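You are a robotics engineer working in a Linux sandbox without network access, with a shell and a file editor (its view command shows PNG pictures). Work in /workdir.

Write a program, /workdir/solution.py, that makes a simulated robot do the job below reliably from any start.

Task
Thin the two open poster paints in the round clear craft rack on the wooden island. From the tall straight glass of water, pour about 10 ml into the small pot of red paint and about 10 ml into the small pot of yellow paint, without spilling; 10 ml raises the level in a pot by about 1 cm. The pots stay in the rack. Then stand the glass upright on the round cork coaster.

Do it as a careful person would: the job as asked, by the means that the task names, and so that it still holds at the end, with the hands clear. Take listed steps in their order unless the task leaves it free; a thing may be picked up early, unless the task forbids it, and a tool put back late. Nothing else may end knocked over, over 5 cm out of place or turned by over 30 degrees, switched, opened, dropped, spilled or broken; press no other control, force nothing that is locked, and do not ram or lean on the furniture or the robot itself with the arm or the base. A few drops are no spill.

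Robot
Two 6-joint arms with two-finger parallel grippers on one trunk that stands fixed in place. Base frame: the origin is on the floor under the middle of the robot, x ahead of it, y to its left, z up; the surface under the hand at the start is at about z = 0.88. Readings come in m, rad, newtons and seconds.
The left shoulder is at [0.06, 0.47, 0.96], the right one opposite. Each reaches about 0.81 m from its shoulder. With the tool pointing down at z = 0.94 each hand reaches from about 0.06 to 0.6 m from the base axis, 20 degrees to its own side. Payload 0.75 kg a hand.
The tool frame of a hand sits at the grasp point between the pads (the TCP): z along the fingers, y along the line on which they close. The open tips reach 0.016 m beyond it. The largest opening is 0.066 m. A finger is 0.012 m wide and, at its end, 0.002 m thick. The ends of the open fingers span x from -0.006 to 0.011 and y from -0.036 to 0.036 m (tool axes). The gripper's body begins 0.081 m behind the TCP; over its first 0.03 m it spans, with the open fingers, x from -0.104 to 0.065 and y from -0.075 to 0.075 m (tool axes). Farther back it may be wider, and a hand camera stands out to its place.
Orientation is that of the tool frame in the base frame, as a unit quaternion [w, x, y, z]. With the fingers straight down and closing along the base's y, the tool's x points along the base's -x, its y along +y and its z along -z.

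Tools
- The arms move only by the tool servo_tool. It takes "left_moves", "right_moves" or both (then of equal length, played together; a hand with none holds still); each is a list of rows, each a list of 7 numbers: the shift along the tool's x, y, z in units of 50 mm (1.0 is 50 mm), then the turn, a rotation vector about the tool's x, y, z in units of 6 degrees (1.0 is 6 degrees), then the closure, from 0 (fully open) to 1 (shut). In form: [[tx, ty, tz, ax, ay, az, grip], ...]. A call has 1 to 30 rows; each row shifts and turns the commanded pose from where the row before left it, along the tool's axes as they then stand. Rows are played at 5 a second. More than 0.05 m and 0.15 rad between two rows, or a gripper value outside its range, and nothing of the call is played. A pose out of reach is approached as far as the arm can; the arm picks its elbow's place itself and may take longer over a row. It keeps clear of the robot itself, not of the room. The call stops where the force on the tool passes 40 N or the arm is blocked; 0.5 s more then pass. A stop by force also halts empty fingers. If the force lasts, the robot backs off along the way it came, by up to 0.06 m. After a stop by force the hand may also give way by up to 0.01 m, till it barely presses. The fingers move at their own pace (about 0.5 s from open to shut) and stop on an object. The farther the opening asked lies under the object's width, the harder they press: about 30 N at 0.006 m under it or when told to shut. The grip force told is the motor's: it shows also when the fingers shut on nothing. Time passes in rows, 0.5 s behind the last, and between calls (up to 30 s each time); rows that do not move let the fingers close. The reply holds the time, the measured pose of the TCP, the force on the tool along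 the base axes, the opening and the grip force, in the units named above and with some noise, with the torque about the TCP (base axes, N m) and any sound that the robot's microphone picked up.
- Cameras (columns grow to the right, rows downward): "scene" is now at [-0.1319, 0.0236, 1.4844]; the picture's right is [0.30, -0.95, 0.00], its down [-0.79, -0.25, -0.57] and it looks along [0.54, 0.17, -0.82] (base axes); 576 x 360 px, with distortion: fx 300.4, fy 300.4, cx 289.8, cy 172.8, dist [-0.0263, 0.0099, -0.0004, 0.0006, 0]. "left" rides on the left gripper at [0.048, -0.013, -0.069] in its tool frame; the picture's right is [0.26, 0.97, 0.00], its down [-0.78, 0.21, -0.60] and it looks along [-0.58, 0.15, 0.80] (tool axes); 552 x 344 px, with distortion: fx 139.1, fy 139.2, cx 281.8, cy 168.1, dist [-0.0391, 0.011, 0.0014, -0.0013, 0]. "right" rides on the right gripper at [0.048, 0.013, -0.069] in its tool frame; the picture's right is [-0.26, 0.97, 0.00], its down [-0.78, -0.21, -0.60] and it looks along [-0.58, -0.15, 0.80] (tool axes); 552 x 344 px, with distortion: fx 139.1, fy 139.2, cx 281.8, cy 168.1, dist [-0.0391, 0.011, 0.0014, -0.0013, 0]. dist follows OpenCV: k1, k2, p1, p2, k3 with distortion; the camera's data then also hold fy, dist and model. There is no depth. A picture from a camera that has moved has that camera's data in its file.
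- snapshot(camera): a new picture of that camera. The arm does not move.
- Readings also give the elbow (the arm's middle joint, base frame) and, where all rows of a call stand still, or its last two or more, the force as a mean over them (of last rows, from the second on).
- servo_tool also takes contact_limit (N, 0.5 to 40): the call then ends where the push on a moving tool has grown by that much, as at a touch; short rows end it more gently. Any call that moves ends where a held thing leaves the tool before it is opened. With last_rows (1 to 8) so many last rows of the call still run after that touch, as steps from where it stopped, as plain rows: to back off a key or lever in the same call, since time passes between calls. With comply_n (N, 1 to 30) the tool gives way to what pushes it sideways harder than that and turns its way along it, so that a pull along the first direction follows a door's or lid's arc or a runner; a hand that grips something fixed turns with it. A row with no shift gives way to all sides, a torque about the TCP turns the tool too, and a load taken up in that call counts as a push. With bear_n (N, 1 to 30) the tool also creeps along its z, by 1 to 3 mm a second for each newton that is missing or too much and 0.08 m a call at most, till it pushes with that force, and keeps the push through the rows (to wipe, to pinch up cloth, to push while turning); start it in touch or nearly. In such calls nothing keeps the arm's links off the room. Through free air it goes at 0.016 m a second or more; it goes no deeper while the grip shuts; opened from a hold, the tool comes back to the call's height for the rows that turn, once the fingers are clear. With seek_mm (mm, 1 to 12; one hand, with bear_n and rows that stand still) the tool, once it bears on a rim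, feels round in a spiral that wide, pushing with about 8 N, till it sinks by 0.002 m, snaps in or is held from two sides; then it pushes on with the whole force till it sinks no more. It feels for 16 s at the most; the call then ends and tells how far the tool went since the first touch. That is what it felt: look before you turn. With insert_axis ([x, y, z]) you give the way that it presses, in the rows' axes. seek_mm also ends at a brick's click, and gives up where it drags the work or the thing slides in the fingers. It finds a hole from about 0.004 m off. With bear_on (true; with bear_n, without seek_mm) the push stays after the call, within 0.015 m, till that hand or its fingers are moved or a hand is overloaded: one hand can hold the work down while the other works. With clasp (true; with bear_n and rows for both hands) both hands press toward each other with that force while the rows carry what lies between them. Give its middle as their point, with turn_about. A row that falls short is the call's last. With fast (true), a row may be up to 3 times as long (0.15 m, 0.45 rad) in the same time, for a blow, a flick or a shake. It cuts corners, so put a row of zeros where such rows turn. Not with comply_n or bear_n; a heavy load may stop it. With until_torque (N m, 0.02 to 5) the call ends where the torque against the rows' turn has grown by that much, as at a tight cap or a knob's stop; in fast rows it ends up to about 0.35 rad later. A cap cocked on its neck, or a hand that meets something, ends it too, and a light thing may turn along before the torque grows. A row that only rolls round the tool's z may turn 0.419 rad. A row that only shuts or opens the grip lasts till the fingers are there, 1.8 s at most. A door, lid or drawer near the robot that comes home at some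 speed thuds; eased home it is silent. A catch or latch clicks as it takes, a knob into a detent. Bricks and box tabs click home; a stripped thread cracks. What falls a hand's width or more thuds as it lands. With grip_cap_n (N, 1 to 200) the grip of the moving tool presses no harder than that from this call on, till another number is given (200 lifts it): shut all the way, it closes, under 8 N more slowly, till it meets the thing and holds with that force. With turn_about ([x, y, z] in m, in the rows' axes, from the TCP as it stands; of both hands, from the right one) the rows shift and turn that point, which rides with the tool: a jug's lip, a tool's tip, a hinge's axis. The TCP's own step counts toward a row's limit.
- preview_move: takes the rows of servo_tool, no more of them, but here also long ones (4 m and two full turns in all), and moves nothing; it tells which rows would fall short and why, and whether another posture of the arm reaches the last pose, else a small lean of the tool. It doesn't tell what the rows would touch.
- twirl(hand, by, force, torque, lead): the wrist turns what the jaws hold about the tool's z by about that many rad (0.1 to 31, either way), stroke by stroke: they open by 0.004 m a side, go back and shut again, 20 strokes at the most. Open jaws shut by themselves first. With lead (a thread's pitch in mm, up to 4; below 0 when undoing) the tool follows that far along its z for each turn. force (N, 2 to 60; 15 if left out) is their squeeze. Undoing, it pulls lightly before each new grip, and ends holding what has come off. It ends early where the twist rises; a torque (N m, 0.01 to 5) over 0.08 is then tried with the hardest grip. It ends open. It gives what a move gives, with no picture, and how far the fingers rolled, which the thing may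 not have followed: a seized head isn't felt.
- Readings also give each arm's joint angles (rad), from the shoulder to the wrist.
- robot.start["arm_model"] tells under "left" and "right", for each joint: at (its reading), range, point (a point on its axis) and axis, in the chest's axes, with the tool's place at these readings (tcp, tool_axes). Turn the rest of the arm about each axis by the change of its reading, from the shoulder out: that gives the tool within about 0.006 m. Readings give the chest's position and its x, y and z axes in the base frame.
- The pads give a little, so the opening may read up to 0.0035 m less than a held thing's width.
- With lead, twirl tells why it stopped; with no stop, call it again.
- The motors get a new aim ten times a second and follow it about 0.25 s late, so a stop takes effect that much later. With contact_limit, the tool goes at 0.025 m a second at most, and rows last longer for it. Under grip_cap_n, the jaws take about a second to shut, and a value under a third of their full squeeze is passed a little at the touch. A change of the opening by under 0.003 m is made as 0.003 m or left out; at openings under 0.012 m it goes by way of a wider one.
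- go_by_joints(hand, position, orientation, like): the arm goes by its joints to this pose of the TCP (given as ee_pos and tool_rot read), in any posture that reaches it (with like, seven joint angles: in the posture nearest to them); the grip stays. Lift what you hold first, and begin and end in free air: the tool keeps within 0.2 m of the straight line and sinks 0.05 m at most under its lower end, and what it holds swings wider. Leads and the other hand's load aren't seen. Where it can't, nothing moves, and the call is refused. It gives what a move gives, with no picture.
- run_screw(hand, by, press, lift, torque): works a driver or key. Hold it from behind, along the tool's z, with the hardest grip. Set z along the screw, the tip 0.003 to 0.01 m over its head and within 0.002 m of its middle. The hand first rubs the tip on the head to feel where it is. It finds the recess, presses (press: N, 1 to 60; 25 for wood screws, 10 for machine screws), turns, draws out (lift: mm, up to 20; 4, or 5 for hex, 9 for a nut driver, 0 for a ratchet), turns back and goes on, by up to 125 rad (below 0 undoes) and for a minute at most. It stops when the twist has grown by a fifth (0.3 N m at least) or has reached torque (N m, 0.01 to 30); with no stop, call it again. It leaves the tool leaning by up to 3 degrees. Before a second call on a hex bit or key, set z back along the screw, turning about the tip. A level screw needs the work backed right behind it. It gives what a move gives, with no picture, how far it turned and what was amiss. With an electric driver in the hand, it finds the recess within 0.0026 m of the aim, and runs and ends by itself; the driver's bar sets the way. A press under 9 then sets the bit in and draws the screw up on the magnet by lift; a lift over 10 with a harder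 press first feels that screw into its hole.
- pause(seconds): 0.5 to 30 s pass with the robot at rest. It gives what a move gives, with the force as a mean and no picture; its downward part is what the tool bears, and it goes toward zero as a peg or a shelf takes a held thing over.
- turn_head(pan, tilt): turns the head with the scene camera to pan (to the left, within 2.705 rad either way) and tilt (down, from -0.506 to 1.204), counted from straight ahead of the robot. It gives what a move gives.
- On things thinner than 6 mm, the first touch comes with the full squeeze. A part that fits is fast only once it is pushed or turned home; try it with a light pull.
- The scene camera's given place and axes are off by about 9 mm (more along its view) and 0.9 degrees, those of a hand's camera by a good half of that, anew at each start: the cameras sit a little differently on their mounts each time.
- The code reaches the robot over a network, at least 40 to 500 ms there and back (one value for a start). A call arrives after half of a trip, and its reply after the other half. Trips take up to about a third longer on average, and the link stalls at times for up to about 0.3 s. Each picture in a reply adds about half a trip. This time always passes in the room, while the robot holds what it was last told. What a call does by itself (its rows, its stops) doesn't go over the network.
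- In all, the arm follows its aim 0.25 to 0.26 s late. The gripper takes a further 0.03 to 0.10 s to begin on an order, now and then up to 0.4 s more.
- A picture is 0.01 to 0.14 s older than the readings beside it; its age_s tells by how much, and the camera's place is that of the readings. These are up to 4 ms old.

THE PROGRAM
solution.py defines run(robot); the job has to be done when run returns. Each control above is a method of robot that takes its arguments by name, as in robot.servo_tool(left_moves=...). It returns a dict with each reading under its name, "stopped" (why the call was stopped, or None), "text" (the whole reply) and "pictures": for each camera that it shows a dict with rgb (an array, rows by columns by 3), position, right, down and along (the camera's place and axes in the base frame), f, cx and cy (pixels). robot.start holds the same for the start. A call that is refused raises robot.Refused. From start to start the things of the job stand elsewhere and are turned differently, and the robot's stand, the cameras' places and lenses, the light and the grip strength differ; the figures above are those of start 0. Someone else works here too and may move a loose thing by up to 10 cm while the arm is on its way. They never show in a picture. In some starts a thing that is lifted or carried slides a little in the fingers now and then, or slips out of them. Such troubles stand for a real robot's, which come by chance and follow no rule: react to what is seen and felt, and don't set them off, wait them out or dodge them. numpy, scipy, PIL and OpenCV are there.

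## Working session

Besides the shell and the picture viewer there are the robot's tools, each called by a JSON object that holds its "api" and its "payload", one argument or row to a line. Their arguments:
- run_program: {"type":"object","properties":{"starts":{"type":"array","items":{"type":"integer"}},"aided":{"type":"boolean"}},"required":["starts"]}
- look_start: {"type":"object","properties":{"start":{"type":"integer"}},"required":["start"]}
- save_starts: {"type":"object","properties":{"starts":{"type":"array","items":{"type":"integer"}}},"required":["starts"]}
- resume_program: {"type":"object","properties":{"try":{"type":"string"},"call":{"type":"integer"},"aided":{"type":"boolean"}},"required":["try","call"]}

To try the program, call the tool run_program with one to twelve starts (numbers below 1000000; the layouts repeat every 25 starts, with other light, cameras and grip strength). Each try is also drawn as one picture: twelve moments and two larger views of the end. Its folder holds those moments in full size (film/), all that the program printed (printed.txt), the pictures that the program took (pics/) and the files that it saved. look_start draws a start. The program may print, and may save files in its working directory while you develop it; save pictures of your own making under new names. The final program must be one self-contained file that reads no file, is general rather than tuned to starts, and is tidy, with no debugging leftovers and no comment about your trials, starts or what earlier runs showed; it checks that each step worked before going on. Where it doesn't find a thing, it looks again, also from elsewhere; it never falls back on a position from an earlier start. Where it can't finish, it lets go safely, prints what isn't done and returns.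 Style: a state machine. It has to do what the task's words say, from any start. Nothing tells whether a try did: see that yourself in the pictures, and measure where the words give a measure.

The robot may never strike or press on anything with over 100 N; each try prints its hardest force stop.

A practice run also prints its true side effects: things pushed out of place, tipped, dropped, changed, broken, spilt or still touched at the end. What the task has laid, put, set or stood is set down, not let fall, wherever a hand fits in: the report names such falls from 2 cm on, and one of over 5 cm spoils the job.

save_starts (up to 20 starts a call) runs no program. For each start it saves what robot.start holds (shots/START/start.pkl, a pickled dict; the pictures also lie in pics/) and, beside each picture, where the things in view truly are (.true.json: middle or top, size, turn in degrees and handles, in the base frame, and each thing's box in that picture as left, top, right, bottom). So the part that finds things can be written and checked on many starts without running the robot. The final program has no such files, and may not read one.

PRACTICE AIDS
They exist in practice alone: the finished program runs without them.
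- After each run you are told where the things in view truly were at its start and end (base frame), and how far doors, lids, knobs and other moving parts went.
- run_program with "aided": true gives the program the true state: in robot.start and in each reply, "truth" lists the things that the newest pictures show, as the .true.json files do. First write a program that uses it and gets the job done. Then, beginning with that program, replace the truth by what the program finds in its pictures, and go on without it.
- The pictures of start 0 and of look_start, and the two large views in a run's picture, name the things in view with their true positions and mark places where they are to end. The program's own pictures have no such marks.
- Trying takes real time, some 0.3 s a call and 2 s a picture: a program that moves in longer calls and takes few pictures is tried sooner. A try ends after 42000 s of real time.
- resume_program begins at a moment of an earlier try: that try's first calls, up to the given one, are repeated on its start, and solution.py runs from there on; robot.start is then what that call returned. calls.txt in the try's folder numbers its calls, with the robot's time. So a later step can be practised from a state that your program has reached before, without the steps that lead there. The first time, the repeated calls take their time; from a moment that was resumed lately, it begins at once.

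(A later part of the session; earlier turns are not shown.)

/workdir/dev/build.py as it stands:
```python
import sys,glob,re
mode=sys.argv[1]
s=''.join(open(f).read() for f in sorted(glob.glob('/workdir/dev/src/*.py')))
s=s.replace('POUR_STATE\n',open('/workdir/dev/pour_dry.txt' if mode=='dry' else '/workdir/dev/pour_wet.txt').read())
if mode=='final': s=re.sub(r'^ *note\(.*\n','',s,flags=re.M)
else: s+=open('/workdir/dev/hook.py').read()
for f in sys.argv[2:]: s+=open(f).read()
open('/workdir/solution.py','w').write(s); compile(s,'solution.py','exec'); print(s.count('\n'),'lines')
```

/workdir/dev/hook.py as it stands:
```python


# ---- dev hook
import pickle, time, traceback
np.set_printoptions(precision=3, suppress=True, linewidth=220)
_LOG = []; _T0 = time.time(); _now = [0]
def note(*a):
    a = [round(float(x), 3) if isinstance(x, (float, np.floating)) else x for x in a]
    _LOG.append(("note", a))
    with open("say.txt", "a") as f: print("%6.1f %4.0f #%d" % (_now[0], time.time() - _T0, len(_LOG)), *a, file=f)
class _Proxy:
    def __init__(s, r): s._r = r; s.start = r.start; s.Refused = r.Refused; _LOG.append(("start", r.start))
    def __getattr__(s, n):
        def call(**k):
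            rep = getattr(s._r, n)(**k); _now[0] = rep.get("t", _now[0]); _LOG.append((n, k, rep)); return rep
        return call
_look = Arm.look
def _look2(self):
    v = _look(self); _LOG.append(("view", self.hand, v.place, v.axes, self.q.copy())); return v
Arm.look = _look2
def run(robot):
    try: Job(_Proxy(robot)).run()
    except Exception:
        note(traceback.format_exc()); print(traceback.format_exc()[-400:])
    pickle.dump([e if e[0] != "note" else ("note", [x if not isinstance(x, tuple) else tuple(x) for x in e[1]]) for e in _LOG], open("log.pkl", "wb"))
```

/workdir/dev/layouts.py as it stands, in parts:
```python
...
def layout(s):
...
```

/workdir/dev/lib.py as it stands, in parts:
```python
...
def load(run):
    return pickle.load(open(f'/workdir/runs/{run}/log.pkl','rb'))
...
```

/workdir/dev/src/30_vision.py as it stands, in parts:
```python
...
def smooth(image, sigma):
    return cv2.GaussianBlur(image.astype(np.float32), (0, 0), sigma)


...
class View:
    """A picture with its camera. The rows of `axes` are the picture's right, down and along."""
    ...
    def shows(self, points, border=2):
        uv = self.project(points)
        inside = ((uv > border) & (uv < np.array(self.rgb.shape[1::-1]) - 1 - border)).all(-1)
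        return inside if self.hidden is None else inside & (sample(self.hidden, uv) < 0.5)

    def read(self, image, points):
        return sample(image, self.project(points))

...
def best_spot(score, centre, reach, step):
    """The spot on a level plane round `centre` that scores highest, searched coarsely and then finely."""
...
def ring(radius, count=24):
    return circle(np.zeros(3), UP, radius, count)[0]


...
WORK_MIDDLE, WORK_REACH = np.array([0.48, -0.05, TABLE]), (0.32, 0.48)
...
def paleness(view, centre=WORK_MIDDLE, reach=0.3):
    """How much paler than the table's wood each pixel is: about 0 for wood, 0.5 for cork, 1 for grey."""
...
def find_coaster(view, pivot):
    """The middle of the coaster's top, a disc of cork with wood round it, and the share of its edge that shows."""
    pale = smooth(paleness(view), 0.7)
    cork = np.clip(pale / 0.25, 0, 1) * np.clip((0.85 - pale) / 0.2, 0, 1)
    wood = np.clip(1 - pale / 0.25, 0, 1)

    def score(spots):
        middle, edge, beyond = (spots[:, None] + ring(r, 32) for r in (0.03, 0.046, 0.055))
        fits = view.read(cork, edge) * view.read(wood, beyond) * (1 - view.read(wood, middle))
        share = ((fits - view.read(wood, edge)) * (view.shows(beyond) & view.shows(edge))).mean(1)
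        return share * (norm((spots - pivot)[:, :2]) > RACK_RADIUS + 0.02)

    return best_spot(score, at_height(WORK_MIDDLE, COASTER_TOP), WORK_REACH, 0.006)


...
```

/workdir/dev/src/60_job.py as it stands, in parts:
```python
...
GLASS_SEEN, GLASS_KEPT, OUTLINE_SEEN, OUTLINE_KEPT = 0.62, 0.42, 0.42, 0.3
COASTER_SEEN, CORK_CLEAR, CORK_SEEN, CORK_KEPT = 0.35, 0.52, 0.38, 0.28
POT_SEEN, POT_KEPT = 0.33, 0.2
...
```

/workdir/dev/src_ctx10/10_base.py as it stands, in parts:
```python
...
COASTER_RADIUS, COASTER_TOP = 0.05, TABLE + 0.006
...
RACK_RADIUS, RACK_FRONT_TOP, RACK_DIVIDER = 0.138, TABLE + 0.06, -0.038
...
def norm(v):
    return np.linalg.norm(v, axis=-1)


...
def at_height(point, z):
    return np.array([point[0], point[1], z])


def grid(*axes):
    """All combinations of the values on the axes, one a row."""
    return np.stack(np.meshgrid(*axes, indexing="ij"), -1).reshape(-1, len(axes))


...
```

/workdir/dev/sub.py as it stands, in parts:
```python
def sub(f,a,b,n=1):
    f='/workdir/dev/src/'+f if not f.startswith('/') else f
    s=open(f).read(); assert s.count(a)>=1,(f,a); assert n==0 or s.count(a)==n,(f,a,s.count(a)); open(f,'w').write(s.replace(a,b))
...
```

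```bash
cd /workdir/dev && cat src/10_base.py src/32_close.py
```

```text
"""Thins the red and the yellow poster paint from the glass of water, then stands the glass on its coaster.

The glass is held just under its rim with the hand's camera above it. That camera then sees
the rim, the pot's mouth and the level in the pot in one picture, and the pour is steered by it.
Lengths are in metres and angles in radians unless a name or a comment says otherwise.
"""
from collections import Counter, namedtuple
from copy import copy

import cv2
import numpy as np
from scipy.ndimage import map_coordinates
from scipy.optimize import least_squares
from scipy.spatial.transform import Rotation

DEG = np.pi / 180
UP = np.array([0.0, 0.0, 1.0])

# Sizes of the things of the job.
TABLE = 0.88
GLASS_RADIUS, GLASS_HEIGHT, RIM_RADIUS = 0.031, 0.15, 0.030
WATER_RADIUS, WATER_UNDER_RIM = 0.028, (0.086, 0.122)
COASTER_RADIUS, COASTER_TOP = 0.05, TABLE + 0.006
POT_RADIUS, POT_SHOULDER, POT_NECK, POT_MOUTH, POT_BORE = 0.0205, 0.0043, 0.0138, 0.0153, 0.018
POT_TOP = TABLE + 0.064
LID_TOP, LOOSE_LID_TOP, TALL_THINGS_TOP = TABLE + 0.077, TABLE + 0.014, TABLE + 0.32
TRUNK_FRONT, TRUNK_TOP = 0.15, TABLE + 0.015

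# The rack, in its own axes with the origin on its pivot: a low front with the pots, a tall back.
RACK_RADIUS, RACK_FRONT_TOP, RACK_DIVIDER = 0.138, TABLE + 0.06, -0.038
RACK_WALL_TOP, RACK_CONTENTS_TOP = TABLE + 0.125, TABLE + 0.2
RACK_YELLOW = np.array([-0.077, -0.080, 0.0])
RACK_LIDS = np.array([[-0.101, -0.037, 0.0], [-0.108, 0.010, 0.0], [-0.060, -0.020, 0.0]])


class Trouble(Exception):
    """A step did not work."""


# ---------------------------------------------------------------- geometry

def norm(v):
    return np.linalg.norm(v, axis=-1)


def unit(v):
    v = np.asarray(v, float)
    return v / np.maximum(norm(v), 1e-12)[..., None]


def across(v, axis):
    """The part of v at right angles to a unit axis."""
    return v - (v * axis).sum(-1, keepdims=True) * axis


def angle_between(a, b):
    return np.arccos(np.clip((a * b).sum(-1), -1, 1))


def turn(vector):
    return Rotation.from_rotvec(vector).as_matrix()


def turn_vector(matrix):
    return Rotation.from_matrix(matrix).as_rotvec()


def turn_onto(a, b):
    """The smallest turn that takes unit vector a to unit vector b."""
    return turn(unit(np.cross(a, b)) * angle_between(a, b))


def about(axis, angle):
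    """Turns about a coordinate axis (0, 1 or 2), for any array of angles."""
    angle = np.asarray(angle, float)
    i, j = (axis + 1) % 3, (axis + 2) % 3
    m = np.zeros(angle.shape + (3, 3))
    m[..., axis, axis] = 1
    m[..., i, i] = m[..., j, j] = np.cos(angle)
    m[..., j, i] = np.sin(angle)
    m[..., i, j] = -np.sin(angle)
    return m


def heading(angle):
    return about(2, angle)[..., 0]


def at_height(point, z):
    return np.array([point[0], point[1], z])


def grid(*axes):
    """All combinations of the values on the axes, one a row."""
    return np.stack(np.meshgrid(*axes, indexing="ij"), -1).reshape(-1, len(axes))


def circle(centre, axis, radius, count):
    """Points on a circle, and the tangents there."""
    e1 = unit(np.cross(axis, [0.1, 1.0, 0.2]))
    e2 = np.cross(axis, e1)
    t = np.linspace(0, 2 * np.pi, count, endpoint=False)[:, None]
    return centre + radius * (np.cos(t) * e1 + np.sin(t) * e2), np.cos(t) * e2 - np.sin(t) * e1


# ---------------------------------------------------------------- measuring with a hand's camera

def camera_place(hand):
    """About where a hand's camera sits in the tool's frame."""
    return np.array([0.048, 0.013 * SIDE[hand], -0.069])


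def finger_edges():
    """Points on those edges of the open fingers that the camera sees, and their tangents, in the tool's frame."""
    root, tip, tip_top, tip_out, back = np.array([[-22.65, 38.8, -45], [-0.95, 33, 16.75], [8.65, 33, 16.75],
                                                  [8.65, 35.85, 16.75], [16.3, 50.75, -20]]) * 1e-3
    points, tangents = [], []
    for side in (1, -1):
        for a, b, shares in ((root, tip, np.linspace(0, 0.96, 24)), (tip, tip_top, np.linspace(0.3, 0.7, 6)),
                             (tip_out, back, np.linspace(0.1, 1, 12))):
            points.append((a + shares[:, None] * (b - a)) * [1, side, 1])
            tangents.append(np.tile(side * unit(b - a) * [1, side, 1], (len(shares), 1)))
    return np.vstack(points), np.vstack(tangents)


def fit_mount(view):
    """Corrects a view that is given in the tool's frame until the open fingers lie where the picture shows them."""
    bright = smooth(view.rgb.max(2), 0.7)
    light = np.log(bright + 20)
    points, tangents = finger_edges()
    shifts = grid(*[np.arange(-0.0144, 0.0145, 0.0012)] * 3)
    uv, n = view.normals(points[::2] - shifts[:, None], tangents[::2])
    contrast = np.clip(sample(light, uv + 2.5 * n) - sample(light, uv - 2.5 * n), -0.6, 0.6).mean(1)
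    error = np.r_[shifts[contrast.argmax()] * 1e3, 0, 0, 0]

    def corrected(e):
        return view.moved(e[:3] * 1e-3, e[3:] * 1e-2)

    for width in (5, 3, 2):
        uv, n = corrected(error).normals(points, tangents)
        seen, strength = edges_along(bright, uv, n, width)
        error = least_squares(lambda e: np.r_[((corrected(e).project(points) - seen) * n).sum(1) * (strength > 12) / 0.3,
                                              e[:3] / 5, e[3:] / 0.6], error, loss="soft_l1").x
    return corrected(error)


def finger_mask(view):
    """The pixels that the fingers cover, for a view given in the tool's frame."""
    mask = np.zeros(view.rgb.shape[:2], np.uint8)
    outline = np.array([[-40, 43, -60], [-23, 35, -45], [-1, 29.5, 17], [9, 29.5, 17], [10, 36, 17], [26, 58, -45]])
    for side in (1, -1):
        uv = view.project(outline * [1e-3, side * 1e-3, 1e-3])
        corners = [[side * 2000, uv[-1, 1]], [side * 2000, 2000], [uv[0, 0], 2000]]
        cv2.fillPoly(mask, [np.vstack([uv, corners]).astype(np.int32)], 1)
    return mask.astype(np.float32)


def edges_along(image, uv, normals, width, either_way=False):
    """Where the picture rises (or changes) most steeply along each normal, within a width in pixels, and by how much."""
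    offsets = np.linspace(-width, width, 21)
    places, step = uv[:, None] + offsets[:, None] * normals[:, None], 0.75 * normals[:, None]
    rise = sample(image, places + step) - sample(image, places - step)
    offset, strength = peaks(np.abs(rise) if either_way else rise, offsets)
    return uv + offset[:, None] * normals, strength


class Edges:
    """Which way the edges and lines of a picture run, whether they are light or dark."""

    def __init__(self, view):
        gy, gx = np.gradient(np.log(smooth(view.rgb, 0.7) + 25), axis=(0, 1))
        energy = (gx * gx + gy * gy).mean(2) + 0.025 ** 2
        self.view, self.blurred = view, {}
        self.field = np.dstack([(gx * gx - gy * gy).mean(2) / energy, (2 * gx * gy).mean(2) / energy])

    def agreement(self, points, tangents, blur):
        """From -1 to 1: how well the picture's edges run along curves, at each of their points."""
        if blur not in self.blurred:
            self.blurred[blur] = smooth(self.field, blur)
        uv, n = self.view.normals(points, tangents)
        a, b = np.moveaxis(sample(self.blurred[blur], uv), -1, 0)
        return a * (n[..., 0] ** 2 - n[..., 1] ** 2) + 2 * b * n[..., 0] * n[..., 1]


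def glass_outline(eye, rims, axes, count):
    """Points and tangents of glasses seen from `eye`: 2 * count on the rim, then count on the sides."""
    rims, axes = rims[:, None], axes[:, None]
    towards = across(eye - rims, axes)
    e1, e2 = unit(towards), np.cross(axes, unit(towards))
    t = np.linspace(0, 2 * np.pi, 2 * count, endpoint=False)[:, None]
    rim, along = rims + RIM_RADIUS * (np.cos(t) * e1 + np.sin(t) * e2), np.cos(t) * e2 - np.sin(t) * e1
    rim += 0.0008 * np.tile([1, -1], count)[:, None] * unit(np.cross(along, rim - eye))
    graze = np.minimum(RIM_RADIUS / norm(towards), 0.99)[..., None]
    outward = graze * e1 + np.repeat([1, -1], count // 2)[:, None] * np.sqrt(1 - graze ** 2) * e2
    sides = rims + RIM_RADIUS * outward - np.tile(0.008 + 0.125 * np.linspace(0, 1, count // 2) ** 1.5, 2)[:, None] * axes
    return np.concatenate([rim, sides], 1), np.concatenate([along, np.broadcast_to(axes, sides.shape)], 1)


def fit_glass(view, pose, reach, steps, spread, water_share):
    """The middle of the glass's rim, its axis, and how well the picture agrees with that outline.

    `pose` turns rows of numbers into rims and axes. The numbers are searched within `reach`
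    in `steps` and then refined; `spread` tells how far from zero each is expected to lie.
    In an upright glass the water's surface, at whatever level fits best, counts with `water_share`.
    """
    edges, rng = Edges(view), np.random.default_rng(0)

    def agreement(rims, axes, blur, count):
        """A rim seen edge-on is a mere line, and to a camera that looks into the glass its sides do not show."""
        points, tangents = glass_outline(view.place, rims, axes, count)
        agree, sight = edges.agreement(points, tangents, blur), view.place - rims
        rim = agree[:, :2 * count].mean(1) * np.clip((unit(sight) * axes).sum(1) / 0.14, 0, 1)
        share = 0.35 * np.clip(2 * norm(across(sight, axes)) / GLASS_RADIUS - 2.2, 0, 1)
        scores = (1 - water_share) * ((1 - share) * rim + share * agree[:, 2 * count:].mean(1))
        if water_share:
            likely, on_rim = np.argsort(-scores)[:400, None], np.arange(0, 2 * count, 2)
            surface = rims[likely] + (points[likely, on_rim] - rims[likely]) * WATER_RADIUS / RIM_RADIUS
            levels = [edges.agreement(surface - depth * axes[likely], tangents[likely, on_rim], blur).mean(1)
                      for depth in np.arange(*WATER_UNDER_RIM, 0.003 * blur)]
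            scores[likely[:, 0]] += water_share * np.max(levels, 0)
        return scores

    def best(trials, blur, count, keep):
        parts = np.array_split(trials, len(trials) // 3000 + 1)
        scores = np.concatenate([agreement(*pose(part), blur, count) for part in parts])
        return trials[np.argsort(0.01 * ((trials / spread) ** 2).sum(1) - scores)[:keep]]

    trials = best(grid(*[np.arange(-(r // s), r // s + 1) * s for r, s in zip(reach, steps)]), 2.5, 14, 40)
    for k, (blur, keep) in enumerate(((2.0, 30), (1.5, 20), (1.2, 15), (1.2, 10), (1.2, 10), (1.2, 10))):
        trials = np.repeat(trials, 400 // len(trials), 0)
        trials = best(trials + 0.5 * 0.7 ** k * np.array(steps) * rng.normal(size=trials.shape), blur, 32, keep)
    rims, axes = pose(np.median(trials, 0)[None])
    return rims[0], axes[0], agreement(rims, axes, 1.2, 32)[0]


def fit_standing_glass(view, rim, axis, reach, lean=6.5 * DEG):
    ahead = unit(across(rim - view.place, UP))
    frame, step = np.array([ahead, np.cross(UP, ahead), UP]), 0.025 * norm(rim - view.place)
    within = (reach, reach, min(reach, 0.02), lean, lean)
    return fit_glass(view, lambda x: (rim + x[:, :3] @ frame, unit(axis + x[:, 3:] @ frame[:2])),
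                     within, (1.6 * step, step, step, 3 * DEG, 3 * DEG), within, water_share=0.25)


def fit_held_glass(view, rim, axis, share=1.0):
    """For a view in the tool's frame. Between the pads the glass can slide two ways and swing about their line."""
    def pose(x):
        axes = unit(about(1, x[:, 2]) @ axis + np.outer(x[:, 3], [0, 1, 0]))
        shifts = np.column_stack([np.zeros(len(x)), x[:, 4], x[:, 1]])
        return across(rim, axis) + (rim @ axis + x[:, :1]) * axes + shifts, axes

    return fit_glass(view, pose, share * np.array([0.024, 0.012, 48 * DEG, 0, 0]), (0.0015, 0.002, 2 * DEG, 1.5 * DEG, 0.001),
                     (0.015, 0.005, 30 * DEG, 2 * DEG, 0.0015), water_share=0.0)


def glass_mask(view, rim, axis):
    """The pixels that a glass covers."""
    ends = np.vstack([circle(rim - depth * axis, axis, GLASS_RADIUS + 0.001, 24)[0] for depth in (0, GLASS_HEIGHT)])
    mask = np.zeros(view.rgb.shape[:2], np.uint8)
    cv2.fillConvexPoly(mask, cv2.convexHull(np.round(view.project(ends)).astype(np.int32)), 1)
    return mask.astype(np.float32)


def find_coaster_below(view, centre, reach):
    """The middle of the coaster from close by, and a score.

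    It is found by the cork's speckles, which stand out against the wood's streaks, and then placed by its edge.
    """
    colours = np.log(smooth(view.rgb, 0.6) + 20)
    gy, gx = np.gradient(smooth(np.log(view.rgb.sum(2) + 40.0), 0.6))
    xx, xy, yy = (smooth(product, 1.4) for product in (gx * gx, gx * gy, gy * gy))
    speckle = 0.5 * np.log(np.maximum(xx + yy - np.hypot(xx - yy, 2 * xy), 1e-8))
    brown = (np.abs(paleness(view, centre) - 0.3) < 0.55).astype(np.float32)
    edges, (edge, tangents) = Edges(view), circle(np.zeros(3), UP, COASTER_RADIUS, 36)
    arcs = ring(COASTER_RADIUS, 96).reshape(16, 6, 3)

    def corkness(spots):
        middle, inner, on, outer = (spots[:, None] + share * edge for share in (0.65, 0.88, 1.0, 1.2))
        step = np.minimum(view.read(speckle, middle), view.read(speckle, inner)) - view.read(speckle, outer)
        fits = view.read(brown, inner) * (np.tanh(step / 0.7) + 0.5 * edges.agreement(on, tangents, 1.2))
        seen = view.shows(inner) & view.shows(outer)
        return (fits * seen).sum(1) / (seen.sum(1) + 12)

    def contrast(spots):
        inner, outer = (view.read(colours, spots[:, None, None] + share * arcs).mean(2) for share in (0.968, 1.032))
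        return np.tanh(norm(inner - outer) / 0.25).sum(1)

    spot, score = best_spot(corkness, centre, reach, 0.005)
    arcs = arcs[(view.shows(spot + 0.84 * arcs) & view.shows(spot + 1.16 * arcs)).all(1)]
    return (best_spot(contrast, spot, 0.018, 0.002)[0] if len(arcs) > 2 else spot), score


def table_margin(view, spot):
    """How far the table's wood reaches from a spot towards the robot, up to 0.08."""
    backs = np.arange(0, 0.081, 0.004)
    points = spot + grid(-backs, np.linspace(-0.1, 0.1, 41), [0.0]).reshape(len(backs), -1, 3)
    seen = view.shows(points)
    wood = (view.read(paleness(view, spot), points) < 0.55) & seen
    return backs[(wood.sum(1) + 1 < 0.25 * seen.sum(1)) | (backs == backs[-1])][0]


def pot_outline(eye, mouth, axis):
    """A pot as seen from `eye`: 46 points on its outline, 26 on the far and 10 on the near edge of its mouth, tangents, weights."""
    height = (eye - mouth) @ axis
    towards = across(eye - mouth, axis)
    distance = norm(towards)

    def radial(angles):
        return np.outer(np.cos(angles), towards / distance) + np.outer(np.sin(angles), np.cross(axis, towards) / distance)

    angles = np.linspace(0.9, 2 * np.pi - 0.9, 36)
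    bulge, slope = POT_RADIUS - POT_NECK, np.full(len(angles), 0.5)
    for _ in range(6):
        radius, drop = POT_NECK + bulge * np.cos(slope), POT_SHOULDER * (1 - np.sin(slope))
        slope = np.arctan2(POT_SHOULDER * np.maximum(radius - distance * np.cos(angles), 0), bulge * (height + drop))
    shoulder_points = radius[:, None] * radial(angles) - np.outer(drop, axis)
    shoulder_normals = unit(POT_SHOULDER * np.cos(slope)[:, None] * radial(angles) + np.outer(bulge * np.sin(slope), axis))
    sides = radial(np.repeat([1, -1], 5) * np.arccos(min(POT_RADIUS / distance, 1)))
    side_points = POT_RADIUS * sides - np.outer(np.tile(np.linspace(POT_SHOULDER, 0.03, 5), 2), axis)
    edge = radial(np.linspace(1.0, 2 * np.pi + 1.0, 36, endpoint=False))
    points = mouth + np.vstack([shoulder_points, side_points, POT_MOUTH * edge])
    tangents = np.vstack([np.cross(np.vstack([shoulder_normals, sides]), points[:46] - eye), np.cross(edge, axis)])
    return points, unit(tangents), np.r_[slope > 0.02, np.ones(46)]


def fit_pot(view, colour, mouth, up, reach=0.0):
    """Middle of a pot's mouth, the pot's axis, and about the share of its outline in view that was found."""
    paint = smooth(paintness(view.rgb, colour), 0.6)
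    light = np.log(smooth(view.rgb[..., 0], 0.6) + 15)
    outer, far, near = slice(0, 46), slice(46, 72), slice(72, None)

    def outline(middle, axis):
        points, tangents, weight = pot_outline(view.place, middle, axis)
        uv, n = view.normals(points, tangents)
        return points, uv, n * np.sign(((uv - view.project(middle)) * n).sum(1, keepdims=True)), weight

    expected = mouth
    for half in (reach, reach / 3, reach / 9) if reach else ():
        points, uv, n, weight = outline(mouth, up)
        shifts = grid(*[np.linspace(-half, half, 15)] * 2, np.linspace(-1, 1, 11) * min(half, 0.014))
        step = n * max(2.0, 30 * half / norm(mouth - view.place))
        uv = view.project(points + shifts[:, None])
        fits = np.hstack([sample(paint, uv[:, outer] - step[outer]) - sample(paint, uv[:, outer] + step[outer]),
                          np.tanh((sample(light, uv[:, far] + unit(n[far])) - sample(light, uv[:, far] - step[far])) / 0.4)])
        fits = np.where(view.shows(points + shifts[:, None])[:, :far.stop], fits, 0.3) @ weight[:far.stop] / far.stop
        mouth = mouth + shifts[(fits - 0.04 * (norm(mouth + shifts - expected) / reach) ** 2).argmax()]

    def pose(x):
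        return mouth + x[:3] * 1e-3, unit(up + np.r_[x[3:] * 1e-2, 0])

    def misses(x):
        return ((view.project(pot_outline(view.place, *pose(x))[0]) - seen) * n).sum(1)

    x = np.zeros(5)
    for width in (4, 2.5, 2):
        points, uv, n, weight = outline(*pose(x))
        seen, strength = edges_along(light, uv, n, width)
        seen[outer], strength[outer] = edges_along(-paint, uv[outer], n[outer], width)
        seen[near], strength[near] = edges_along(3 * light, uv[near], n[near], width + 1, either_way=True)
        weight = weight * (strength > 0.11) * view.shows(points, width)
        x = least_squares(lambda x: np.r_[misses(x) * weight / 0.4, x[2] / 6, x[3:] / 3], x, loss="soft_l1").x
    return (*pose(x), (weight @ (np.abs(misses(x)) < 1)) / (view.shows(points).sum() + 12))


Level = namedtuple("Level", "depth shade")
Level.__doc__ = "How far under a pot's mouth the dark band of its far wall ends, if it does, and how light that band is."


def read_wall(view, mouth, up):
    """The level in a pot, or None if its far wall is hidden. The band ends at the liquid and pales as the pot fills."""
    sight = mouth - view.place
    ahead, angles = unit(across(sight, up)), np.linspace(-0.5, 0.5, 21)[:, None]
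    under_neck = (POT_BORE - POT_MOUTH) * -(sight @ up) / (sight @ ahead + POT_MOUTH)
    depths = np.arange(under_neck - 0.0005, 0.0175, 0.0001)
    wall = mouth + POT_BORE * (np.cos(angles) * ahead + np.sin(angles) * np.cross(up, ahead))
    wall = wall[:, None] - depths[:, None] * up
    wall = wall[view.shows(wall[:, len(depths) // 3])]
    if len(wall) < 7:
        return None
    light = np.percentile(view.read(smooth(np.log(view.rgb.sum(2) + 40.0), 0.4), wall), 30, axis=0)
    shade = np.minimum.accumulate(light)
    ends = np.flatnonzero(light - shade > 0.12)
    return Level(depths[ends[0]], shade[ends[0]]) if len(ends) else Level(None, shade[-1])
```

```bash
cd /workdir/dev && cat ld.py && python build.py wet && cat > co2.py <<'EOF'
exec(open('/workdir/dev/lib.py').read())
import glob,os
items=[]
for d in sorted(glob.glob('/workdir/runs/02[2-7]_start*')):
    r=os.path.basename(d); s=int(r.split('start')[1])
    try: L=load(r)
    except Exception as e: continue
    T=layout(s%25)
    S=[e[2]['pictures']['scene'] for e in L if e[0]=='snapshot' and 'scene' in e[2]['pictures']]
    for k,p in enumerate(S):
        items.append((r,k,p,T))
print(len(items))
pickle.dump(items,open('scenes.pkl','wb'))
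from collections import Counter
print(Counter(i[0] for i in items))
print(items[0][3])
EOF
python co2.py
```

```text
import sys,time,pickle,json,glob; sys.path.insert(0,'/workdir/dev')
for _f in sorted(glob.glob('/workdir/dev/src/[1-5]*.py')): exec(open(_f).read())
from layouts import layout
np.set_printoptions(precision=1,suppress=True,linewidth=200)
def loadpic(f):
    d=json.load(open(f.replace('.png','.json'))); d['rgb']=cv2.imread(f)[...,::-1].copy(); return d
def draw(view,sets,scale=2):
    im=cv2.resize(view.rgb[...,::-1],None,fx=scale,fy=scale,interpolation=cv2.INTER_CUBIC)
    for X,c in sets:
        for u in view.project(np.atleast_2d(X)): cv2.circle(im,tuple(((u+0.5)*scale).astype(int)),1,c,-1)
    return im
def tile(ims,cols,out='/workdir/dev/s.png'):
    ims=list(ims)
    while len(ims)%cols: ims.append(ims[0]*0)
    cv2.imwrite(out,np.vstack([np.hstack(ims[i:i+cols]) for i in range(0,len(ims),cols)]))
def note(*a): pass
1748 lines
414
Counter({'024_start102': 66, '025_start111': 66, '024_start109': 61, '025_start119': 58, '027_start130': 23, '027_start127': 18, '027_start131': 18, '022_start7': 9, '026_start117': 5, '022_start1': 4, '022_start4': 3, '022_start8': 3, '024_start103': 3, '024_start113': 3, '024_start114': 3, '024_start115': 3, '024_start116': 3, '025_start107': 3, '026_start101': 3, '026_start107': 3, '026_start121': 3, '027_start128': 3, '027_start136': 3, '027_start138': 3, '027_start140': 3, '022_start24': 2, '024_start100': 2, '024_start105': 2, '024_start106': 2, '024_start110': 2, '025_start108': 2, '026_start104': 2, '026_start108': 2, '026_start120': 2, '026_start122': 2, '027_start124': 2, '027_start125': 2, '027_start135': 2, '027_start139': 2, '022_start12': 1, '024_start111': 1, '025_start103': 1, '025_start112': 1, '025_start114':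 1, '025_start116': 1, '025_start117': 1, '025_start118': 1, '026_start112': 1, '026_start118': 1, '026_start119': 1, '026_start123': 1, '027_start134': 1})
{'yellow': array([0.3, 0.1, 0.9]), 'red': array([0.3, 0.2, 0.9]), 'glass': array([ 0.4, -0.1,  1. ]), 'coaster': array([ 0.6, -0.2,  0.9]), 'loose': [], 'all': [{'name': 'tall glass', 'centre': [0.435, -0.085, 0.955], 'size': [0.064, 0.062, 0.15], 'yaw': 63.0, 'tilt': 0, 'foot_top_z': [0.88, 1.03], 'box': [278, 98, 301, 149]}, {'name': 'poster paint pot', 'centre': [0.328, 0.208, 0.92], 'size': [0.041, 0.041, 0.047], 'yaw': -90.0, 'tilt': 0, 'foot_top_z': [0.897, 0.944], 'box': [181, 161, 200, 181]}, {'name': 'poster paint pot', 'centre': [0.343, 0.07, 0.92], 'size': [0.041, 0.041, 0.047], 'yaw': -90.0, 'tilt': 0, 'foot_top_z': [0.897, 0.944], 'box': [231, 151, 248, 172]}, {'name': 'coaster', 'centre': [0.617, -0.213, 0.883], 'size': [0.1, 0.1, 0.006], 'yaw': -10.0, 'tilt': 0, 'foot_top_z': [0.88, 0.886], 'box': [304, 93, 323, 111]}, {'name': 'paint pot lid', 'centre': [0.312, 0.16, 0.951], 'size': [0.039, 0.039, 0.013], 'yaw': -90.0, 'tilt': 0, 'foot_top_z': [0.944, 0.957], 'box': [197, 160, 213, 175]}, {'name': 'paint pot lid', 'centre': [0.319, 0.113, 0.951], 'size': [0.039, 0.039, 0.013], 'yaw': -90.0, 'tilt': 0, 'foot_top_z': [0.944, 0.957], 'box': [215, 156, 231, 170]}, {'name': 'glue cap', 'centre': [0.42, 0.17, 1.029], 'size': [0.022, 0.022, 0.028], 'yaw': -90.0, 'tilt': 0, 'foot_top_z': [1.015, 1.043], 'box': [192, 113, 201, 125]}, {'name': 'paint pot lid', 'centre': [0.361, 0.13, 0.951], 'size': [0.039, 0.039, 0.013], 'yaw': -90.0, 'tilt': 0, 'foot_top_z': [0.944, 0.957], 'box': [209, 145, 225, 159]}, {'name': 'wooden craft stick', 'centre': [0.393, 0.077, 0.983], 'size': [0.018, 0.002, 0.175], 'yaw': -90.0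, 'tilt': 14, 'foot_top_z': [0.895, 1.07], 'box': [229, 109, 239, 155]}, {'name': 'glue cap', 'centre': [0.414, 0.238, 1.029], 'size': [0.029, 0.029, 0.033], 'yaw': -90.0, 'tilt': 0, 'foot_top_z': [1.012, 1.045], 'box': [169, 115, 177, 129]}, {'name': 'wooden craft stick', 'centre': [0.404, 0.076, 0.983], 'size': [0.018, 0.002, 0.175], 'yaw': -90.0, 'tilt': 11, 'foot_top_z': [0.896, 1.071], 'box': [231, 106, 238, 151]}, {'name': 'glue cap', 'centre': [0.45, 0.131, 1.023], 'size': [0.022, 0.022, 0.028], 'yaw': -90.0, 'tilt': 0, 'foot_top_z': [1.009, 1.037]}, {'name': 'wooden craft stick', 'centre': [0.415, 0.075, 0.984], 'size': [0.018, 0.002, 0.175], 'yaw': -90.0, 'tilt': 9, 'foot_top_z': [0.896, 1.071], 'box': [230, 103, 238, 147]}, {'name': 'poster paint pot', 'centre': [0.312, 0.16, 0.92], 'size': [0.041, 0.041, 0.047], 'yaw': -90.0, 'tilt': 0, 'foot_top_z': [0.897, 0.944], 'box': [198, 167, 217, 185]}, {'name': 'poster paint pot', 'centre': [0.319, 0.113, 0.92], 'size': [0.041, 0.041, 0.047], 'yaw': -90.0, 'tilt': 0, 'foot_top_z': [0.897, 0.944], 'box': [216, 164, 233, 181]}, {'name': 'wooden craft stick', 'centre': [0.426, 0.075, 0.984], 'size': [0.018, 0.002, 0.175], 'yaw': -90.0, 'tilt': 7, 'foot_top_z': [0.896, 1.072], 'box': [229, 100, 238, 146]}, {'name': 'tall glass', 'centre': [0.435, -0.085, 0.955], 'size': [0.064, 0.062, 0.15], 'yaw': 63.0, 'tilt': 0, 'foot_top_z': [0.88, 1.03], 'box': [299, 142, 335, 203]}, {'name': 'poster paint pot', 'centre': [0.328, 0.208, 0.92], 'size': [0.041, 0.041, 0.047], 'yaw': -90.0, 'tilt': 0, 'foot_top_z': [0.897, 0.944], 'box': [459, 46, 510, 82]}, {'name': 'poster paint pot', 'centre': [0.343, 0.07, 0.92], 'size': [0.041, 0.041, 0.047], 'yaw': -90.0, 'tilt': 0, 'foot_top_z': [0.897, 0.944], 'box': [364, 89, 398, 118]}, {'name':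 'coaster', 'centre': [0.617, -0.213, 0.883], 'size': [0.1, 0.1, 0.006], 'yaw': -10.0, 'tilt': 0, 'foot_top_z': [0.88, 0.886], 'box': [272, 191, 299, 210]}, {'name': 'paint pot lid', 'centre': [0.312, 0.16, 0.951], 'size': [0.039, 0.039, 0.013], 'yaw': -90.0, 'tilt': 0, 'foot_top_z': [0.944, 0.957], 'box': [437, 48, 482, 83]}, {'name': 'paint pot lid', 'centre': [0.319, 0.113, 0.951], 'size': [0.039, 0.039, 0.013], 'yaw': -90.0, 'tilt': 0, 'foot_top_z': [0.944, 0.957], 'box': [403, 69, 437, 98]}, {'name': 'glue cap', 'centre': [0.42, 0.17, 1.029], 'size': [0.022, 0.022, 0.028], 'yaw': -90.0, 'tilt': 0, 'foot_top_z': [1.015, 1.043], 'box': [469, 141, 493, 150]}, {'name': 'paint pot lid', 'centre': [0.361, 0.13, 0.951], 'size': [0.039, 0.039, 0.013], 'yaw': -90.0, 'tilt': 0, 'foot_top_z': [0.944, 0.957], 'box': [409, 94, 441, 119]}, {'name': 'wooden craft stick', 'centre': [0.393, 0.077, 0.983], 'size': [0.018, 0.002, 0.175], 'yaw': -90.0, 'tilt': 14, 'foot_top_z': [0.895, 1.07], 'box': [383, 119, 407, 139]}, {'name': 'glue cap', 'centre': [0.414, 0.238, 1.029], 'size': [0.029, 0.029, 0.033], 'yaw': -90.0, 'tilt': 0, 'foot_top_z': [1.012, 1.045], 'box': [527, 112, 636, 143]}, {'name': 'wooden craft stick', 'centre': [0.404, 0.076, 0.983], 'size': [0.018, 0.002, 0.175], 'yaw': -90.0, 'tilt': 11, 'foot_top_z': [0.896, 1.071], 'box': [380, 124, 393, 137]}, {'name': 'glue cap', 'centre': [0.45, 0.131, 1.023], 'size': [0.022, 0.022, 0.028], 'yaw': -90.0, 'tilt': 0, 'foot_top_z': [1.009, 1.037]}, {'name': 'wooden craft stick', 'centre': [0.415, 0.075, 0.984], 'size': [0.018, 0.002, 0.175], 'yaw': -90.0, 'tilt': 9, 'foot_top_z': [0.896, 1.071]}, {'name': 'poster paint pot', 'centre': [0.312, 0.16, 0.92], 'size': [0.041, 0.041, 0.047], 'yaw': -90.0, 'tilt': 0, 'foot_top_z': [0.897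, 0.944], 'box': [417, 49, 463, 82]}, {'name': 'poster paint pot', 'centre': [0.319, 0.113, 0.92], 'size': [0.041, 0.041, 0.047], 'yaw': -90.0, 'tilt': 0, 'foot_top_z': [0.897, 0.944], 'box': [387, 67, 423, 97]}, {'name': 'wooden craft stick', 'centre': [0.426, 0.075, 0.984], 'size': [0.018, 0.002, 0.175], 'yaw': -90.0, 'tilt': 7, 'foot_top_z': [0.896, 1.072]}, {'name': 'tall glass', 'centre': [0.435, -0.085, 0.955], 'size': [0.064, 0.062, 0.15], 'yaw': 63.0, 'tilt': 0, 'foot_top_z': [0.88, 1.03], 'box': [129, 168, 170, 193]}, {'name': 'poster paint pot', 'centre': [0.328, 0.208, 0.92], 'size': [0.041, 0.041, 0.047], 'yaw': -90.0, 'tilt': 0, 'foot_top_z': [0.897, 0.944], 'box': [292, 121, 312, 145]}, {'name': 'poster paint pot', 'centre': [0.343, 0.07, 0.92], 'size': [0.041, 0.041, 0.047], 'yaw': -90.0, 'tilt': 0, 'foot_top_z': [0.897, 0.944], 'box': [228, 114, 249, 139]}, {'name': 'coaster', 'centre': [0.617, -0.213, 0.883], 'size': [0.1, 0.1, 0.006], 'yaw': -10.0, 'tilt': 0, 'foot_top_z': [0.88, 0.886]}, {'name': 'paint pot lid', 'centre': [0.312, 0.16, 0.951], 'size': [0.039, 0.039, 0.013], 'yaw': -90.0, 'tilt': 0, 'foot_top_z': [0.944, 0.957], 'box': [273, 116, 294, 137]}, {'name': 'paint pot lid', 'centre': [0.319, 0.113, 0.951], 'size': [0.039, 0.039, 0.013], 'yaw': -90.0, 'tilt': 0, 'foot_top_z': [0.944, 0.957], 'box': [249, 114, 270, 136]}, {'name': 'glue cap', 'centre': [0.42, 0.17, 1.029], 'size': [0.022, 0.022, 0.028], 'yaw': -90.0, 'tilt': 0, 'foot_top_z': [1.015, 1.043], 'box': [272, 185, 283, 201]}, {'name': 'paint pot lid', 'centre': [0.361, 0.13, 0.951], 'size': [0.039, 0.039, 0.013], 'yaw': -90.0, 'tilt': 0, 'foot_top_z': [0.944, 0.957], 'box': [255, 136, 274, 154]}, {'name': 'wooden craft stick', 'centre': [0.393, 0.077, 0.983], 'size': [0.018, 0.002, 0.175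], 'yaw': -90.0, 'tilt': 14, 'foot_top_z': [0.895, 1.07], 'box': [207, 143, 254, 192]}, {'name': 'glue cap', 'centre': [0.414, 0.238, 1.029], 'size': [0.029, 0.029, 0.033], 'yaw': -90.0, 'tilt': 0, 'foot_top_z': [1.012, 1.045], 'box': [302, 186, 318, 205]}, {'name': 'wooden craft stick', 'centre': [0.404, 0.076, 0.983], 'size': [0.018, 0.002, 0.175], 'yaw': -90.0, 'tilt': 11, 'foot_top_z': [0.896, 1.071], 'box': [209, 149, 252, 198]}, {'name': 'glue cap', 'centre': [0.45, 0.131, 1.023], 'size': [0.022, 0.022, 0.028], 'yaw': -90.0, 'tilt': 0, 'foot_top_z': [1.009, 1.037], 'box': [252, 190, 262, 205]}, {'name': 'wooden craft stick', 'centre': [0.415, 0.075, 0.984], 'size': [0.018, 0.002, 0.175], 'yaw': -90.0, 'tilt': 9, 'foot_top_z': [0.896, 1.071], 'box': [211, 156, 248, 203]}, {'name': 'poster paint pot', 'centre': [0.312, 0.16, 0.92], 'size': [0.041, 0.041, 0.047], 'yaw': -90.0, 'tilt': 0, 'foot_top_z': [0.897, 0.944], 'box': [273, 109, 294, 125]}, {'name': 'poster paint pot', 'centre': [0.319, 0.113, 0.92], 'size': [0.041, 0.041, 0.047], 'yaw': -90.0, 'tilt': 0, 'foot_top_z': [0.897, 0.944], 'box': [250, 108, 271, 125]}, {'name': 'wooden craft stick', 'centre': [0.426, 0.075, 0.984], 'size': [0.018, 0.002, 0.175], 'yaw': -90.0, 'tilt': 7, 'foot_top_z': [0.896, 1.072], 'box': [211, 158, 247, 208]}]}
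```

```bash
cd /workdir/dev && cat > co3.py <<'EOF'
exec(open('/workdir/dev/lib.py').read())
np.set_printoptions(precision=2,suppress=True,linewidth=200)
items=pickle.load(open('scenes.pkl','rb'))
items=[i for i in items if i[1]<5 and (i[1]==0 or i[0] in('027_start130','027_start131','024_start102','025_start111','025_start119','027_start127') or i[1]==1)]
def old(view):
    pale = smooth(paleness(view), 0.7)
    cork = np.clip(pale / 0.25, 0, 1) * np.clip((0.85 - pale) / 0.2, 0, 1)
    wood = np.clip(1 - pale / 0.25, 0, 1)
    def score(spots):
        middle, edge, beyond = (spots[:, None] + ring(r, 32) for r in (0.03, 0.046, 0.055))
        fits = view.read(cork, edge) * view.read(wood, beyond) * (1 - view.read(wood, middle))
        return ((fits - view.read(wood, edge)) * (view.shows(beyond) & view.shows(edge))).mean(1)
    return score
def mk(r1,r2,r3,thr):
  def new(view):
    pale = smooth(paleness(view), 0.7)
    cork = np.clip(pale / thr, 0, 1) * np.clip((0.85 - pale) / 0.2, 0, 1)
    wood = np.clip(1 - pale / thr, 0, 1)
    def score(spots):
        middle, edge, beyond = (spots[:, None] + ring(r, 32) for r in (r1,r2,r3))
        fits = view.read(cork, edge) * view.read(wood, beyond) * (1 - view.read(wood, middle))
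        return ((fits - view.read(wood, edge)) * (view.shows(beyond) & view.shows(edge))).mean(1)
    return score
  return new
def rel(r1,r2,r3,full):
  def new(view):
    pale = smooth(paleness(view), 0.5)
    def score(spots):
        middle, edge, beyond = (view.read(pale,spots[:, None] + ring(r, 32)) for r in (r1,r2,r3))
        step=np.clip((np.minimum(middle,edge)-beyond)/full,-1,1)
        ok=np.clip((0.85-edge)/0.2,0,1)*np.clip((0.3-beyond)/0.15,0,1)
        seen=view.shows(spots[:,None]+ring(r3,32))
        return ((np.where(step>0,step*ok,0)-np.clip(1-edge/0.15,0,1))*seen).mean(1)
    return score
  return new
S={'old':old,'a':mk(.025,.04,.06,.25),'b':mk(.025,.04,.06,.2),'c':rel(.025,.04,.06,.2),'d':rel(.028,.042,.058,.2)}
R={k:[] for k in S}; names=[]
spots=at_height(WORK_MIDDLE,COASTER_TOP)+grid(np.arange(-.32,.321,.006),np.arange(-.48,.481,.006),[0.])
for r,k,p,T in items:
    v=View(p); c=T['coaster']; piv=(T['red']+T['yellow'])/2+[0.08,0,0]
    if not v.shows(c[None])[0]: continue
    d=norm((spots-c)[:,:2]); ok=norm((spots-piv)[:,:2])>RACK_RADIUS+.03
    names.append(f'{r}:{k}')
    for n,f in S.items():
        sc=f(v); s=np.concatenate([sc(a) for a in np.array_split(spots,10)])
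        b=spots[np.where(d<.06,s,-9).argmax()]; t=best_spot(sc,b,.003,.006)[1]
        R[n].append((max(t,s[d<.06].max()),s[(d>.11)&ok].max()))
for n in S:
    a=np.array(R[n]); print(n,'true pct',np.percentile(a[:,0],[0,5,10,25,50]),'false',np.percentile(a[:,1],[50,90,100]))
for i,nm in enumerate(names):
    if R['old'][i][0]<.5 or R['old'][i][1]>.3: print(nm,*[np.array(R[n][i]) for n in S])
EOF
time python co3.py
```

```text
old true pct [0.11 0.23 0.29 0.46 0.55] false [0.17 0.21 0.25]
a true pct [0.38 0.42 0.51 0.72 0.84] false [0.29 0.36 0.51]
b true pct [0.32 0.37 0.43 0.67 0.82] false [0.3  0.41 0.53]
c true pct [0.57 0.64 0.76 0.89 1.  ] false [0.45 0.53 0.69]
d true pct [0.49 0.6  0.74 0.86 0.99] false [0.41 0.46 0.57]
022_start7:0 [0.24 0.18] [0.4 0.3] [0.35 0.33] [0.59 0.43] [0.55 0.41]
022_start7:1 [0.23 0.15] [0.38 0.26] [0.36 0.26] [0.57 0.41] [0.49 0.41]
022_start8:0 [0.48 0.19] [0.73 0.3 ] [0.69 0.29] [0.94 0.47] [0.94 0.43]
024_start100:0 [0.45 0.15] [0.7  0.24] [0.67 0.37] [0.87 0.49] [0.84 0.41]
024_start100:1 [0.46 0.15] [0.8  0.25] [0.8  0.36] [0.93 0.47] [0.91 0.41]
024_start111:0 [0.37 0.19] [0.51 0.31] [0.4  0.34] [0.84 0.49] [0.79 0.44]
024_start116:0 [0.46 0.14] [0.65 0.23] [0.57 0.23] [0.89 0.46] [0.85 0.33]
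024_start116:1 [0.45 0.14] [0.65 0.23] [0.56 0.24] [0.89 0.42] [0.85 0.34]
025_start107:0 [0.3  0.19] [0.44 0.25] [0.39 0.26] [0.64 0.42] [0.6  0.42]
025_start107:1 [0.29 0.19] [0.42 0.24] [0.43 0.27] [0.61 0.41] [0.55 0.41]
025_start111:0 [0.37 0.19] [0.51 0.31] [0.4  0.34] [0.84 0.49] [0.79 0.44]
025_start111:1 [0.27 0.19] [0.42 0.31] [0.36 0.32] [0.65 0.45] [0.62 0.44]
025_start111:2 [0.24 0.21] [0.38 0.26] [0.32 0.26] [0.62 0.41] [0.59 0.4 ]
025_start111:3 [0.29 0.14] [0.43 0.33] [0.37 0.32] [0.65 0.48] [0.63 0.44]
025_start111:4 [0.26 0.17] [0.41 0.29] [0.36 0.29] [0.64 0.45] [0.61 0.43]
025_start112:0 [0.38 0.19] [0.59 0.28] [0.57 0.27] [0.76 0.5 ] [0.75 0.42]
025_start116:0 [0.44 0.14] [0.65 0.23] [0.57 0.23] [0.89 0.46] [0.85 0.34]
025_start119:3 [0.43 0.17] [0.61 0.29] [0.57 0.29] [0.78 0.43] [0.76 0.42]
025_start119:4 [0.42 0.18] [0.61 0.27] [0.57 0.28] [0.78 0.45] [0.77 0.43]
026_start107:0 [0.3  0.19] [0.44 0.25] [0.39 0.26] [0.64 0.41] [0.6  0.42]
026_start107:1 [0.29 0.18] [0.42 0.25] [0.41 0.29] [0.61 0.4 ] [0.56 0.41]
026_start112:0 [0.38 0.19] [0.59 0.28] [0.57 0.27] [0.76 0.5 ] [0.75 0.41]
026_start117:1 [0.49 0.16] [0.63 0.37] [0.59 0.42] [0.8  0.65] [0.79 0.52]
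026_start120:1 [0.5  0.18] [0.91 0.27] [0.9  0.29] [1.   0.46] [1.   0.43]
026_start123:0 [0.46 0.21] [0.75 0.36] [0.72 0.35] [0.91 0.61] [0.9  0.49]
027_start130:0 [0.17 0.21] [0.84 0.36] [0.96 0.34] [1.   0.46] [1.   0.46]
027_start130:1 [0.11 0.24] [0.79 0.38] [0.96 0.37] [1.   0.48] [1.   0.45]
027_start130:2 [0.18 0.19] [0.82 0.35] [0.98 0.34] [1.   0.48] [1.   0.45]
027_start130:3 [0.19 0.25] [0.83 0.38] [0.98 0.39] [1.   0.49] [1.   0.46]
027_start130:4 [0.22 0.2 ] [0.93 0.3 ] [0.98 0.3 ] [1.   0.44] [1.   0.44]
027_start136:0 [0.35 0.2 ] [0.55 0.35] [0.44 0.36] [0.83 0.46] [0.79 0.44]
027_start136:1 [0.31 0.24] [0.56 0.32] [0.46 0.34] [0.78 0.48] [0.74 0.42]
real	1m48.765s
user	1m30.328s
sys	0m14.697s
```

```bash
cd /workdir/dev && cat sub.py && cat > e1.py <<'EOF'
exec(open('sub.py').read())
s=open('src/30_vision.py').read()
a=s.index('    pale = smooth(paleness(view), 0.7)\n    cork'); b=s.index('    return best_spot(score, at_height(WORK_MIDDLE, COASTER_TOP)')
s=s[:a]+'''    pale = smooth(paleness(view), 0.5)

    def score(spots):
        middle, edge, beyond = (view.read(pale, spots[:, None] + ring(r, 32)) for r in (0.028, 0.042, 0.058))
        step = np.clip((np.minimum(middle, edge) - beyond) / 0.2, 0, 1)
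        cork_on_wood = np.clip((0.85 - edge) / 0.2, 0, 1) * np.clip((0.3 - beyond) / 0.15, 0, 1)
        fits = (step * cork_on_wood - np.clip(1 - edge / 0.15, 0, 1)) * view.shows(spots[:, None] + ring(0.058, 32))
        return fits.mean(1) * (norm((spots - pivot)[:, :2]) > RACK_RADIUS + 0.02)

'''+s[b:]
open('src/30_vision.py','w').write(s)
sub(J,'COASTER_SEEN, CORK_CLEAR, CORK_SEEN, CORK_KEPT = 0.35,','COASTER_SEEN, CORK_CLEAR, CORK_SEEN, CORK_KEPT = 0.62,')
EOF
python e1.py && cat > co4.py <<'EOF'
exec(open('/workdir/dev/lib.py').read())
np.set_printoptions(precision=3,suppress=True,linewidth=200)
items=pickle.load(open('scenes.pkl','rb'))
seen=set(); out=[]
for r,k,p,T in items:
    if k>0 and not (k%5==0 and k<21): continue
    v=View(p); piv=(T['red']+T['yellow'])/2+[0.08,0,0]
    spot,sc=find_coaster(v,piv); e=norm((spot-T['coaster'])[:2])
    out.append((sc,e))
    if sc<.72 or e>.035: print(r,k,round(sc,2),round(e,3),v.shows(T['coaster'][None])[0])
print(len(out))
EOF
time python co4.py
```

```text
def sub(f,a,b,n=1):
    f='/workdir/dev/src/'+f if not f.startswith('/') else f
    s=open(f).read(); assert s.count(a)>=1,(f,a); assert n==0 or s.count(a)==n,(f,a,s.count(a)); open(f,'w').write(s.replace(a,b))
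def cut(f,start,end,new):
    f='/workdir/dev/src/'+f if not f.startswith('/') else f
    s=open(f).read(); i=s.index(start); j=s.index(end,i+1) if end else len(s); open(f,'w').write(s[:i]+new+s[j:])
B,K,V,C,P,A,J='10_base.py','20_kin.py','30_vision.py','32_close.py','40_plan.py','50_arm.py','60_job.py'
022_start7 0 0.55 0.02 True
024_start113 0 0.98 0.048 True
025_start107 0 0.6 0.009 True
025_start111 5 0.63 0.005 True
025_start111 10 0.63 0.005 True
025_start111 15 0.63 0.007 True
025_start111 20 0.63 0.007 True
026_start107 0 0.6 0.009 True
026_start120 0 1.0 0.037 True
027_start130 0 1.0 0.04 True
027_start130 5 1.0 0.04 True
027_start130 10 1.0 0.04 True
027_start130 15 0.99 0.038 True
027_start130 20 0.99 0.04 True
79
real	0m16.977s
user	0m11.786s
sys	0m4.127s
```

```bash
cd /workdir/dev && python build.py wet && cp -r src src_ctx11 && python -c "
import ast;ast.parse(open('/workdir/solution.py').read())"
```

```text
1747 lines
```

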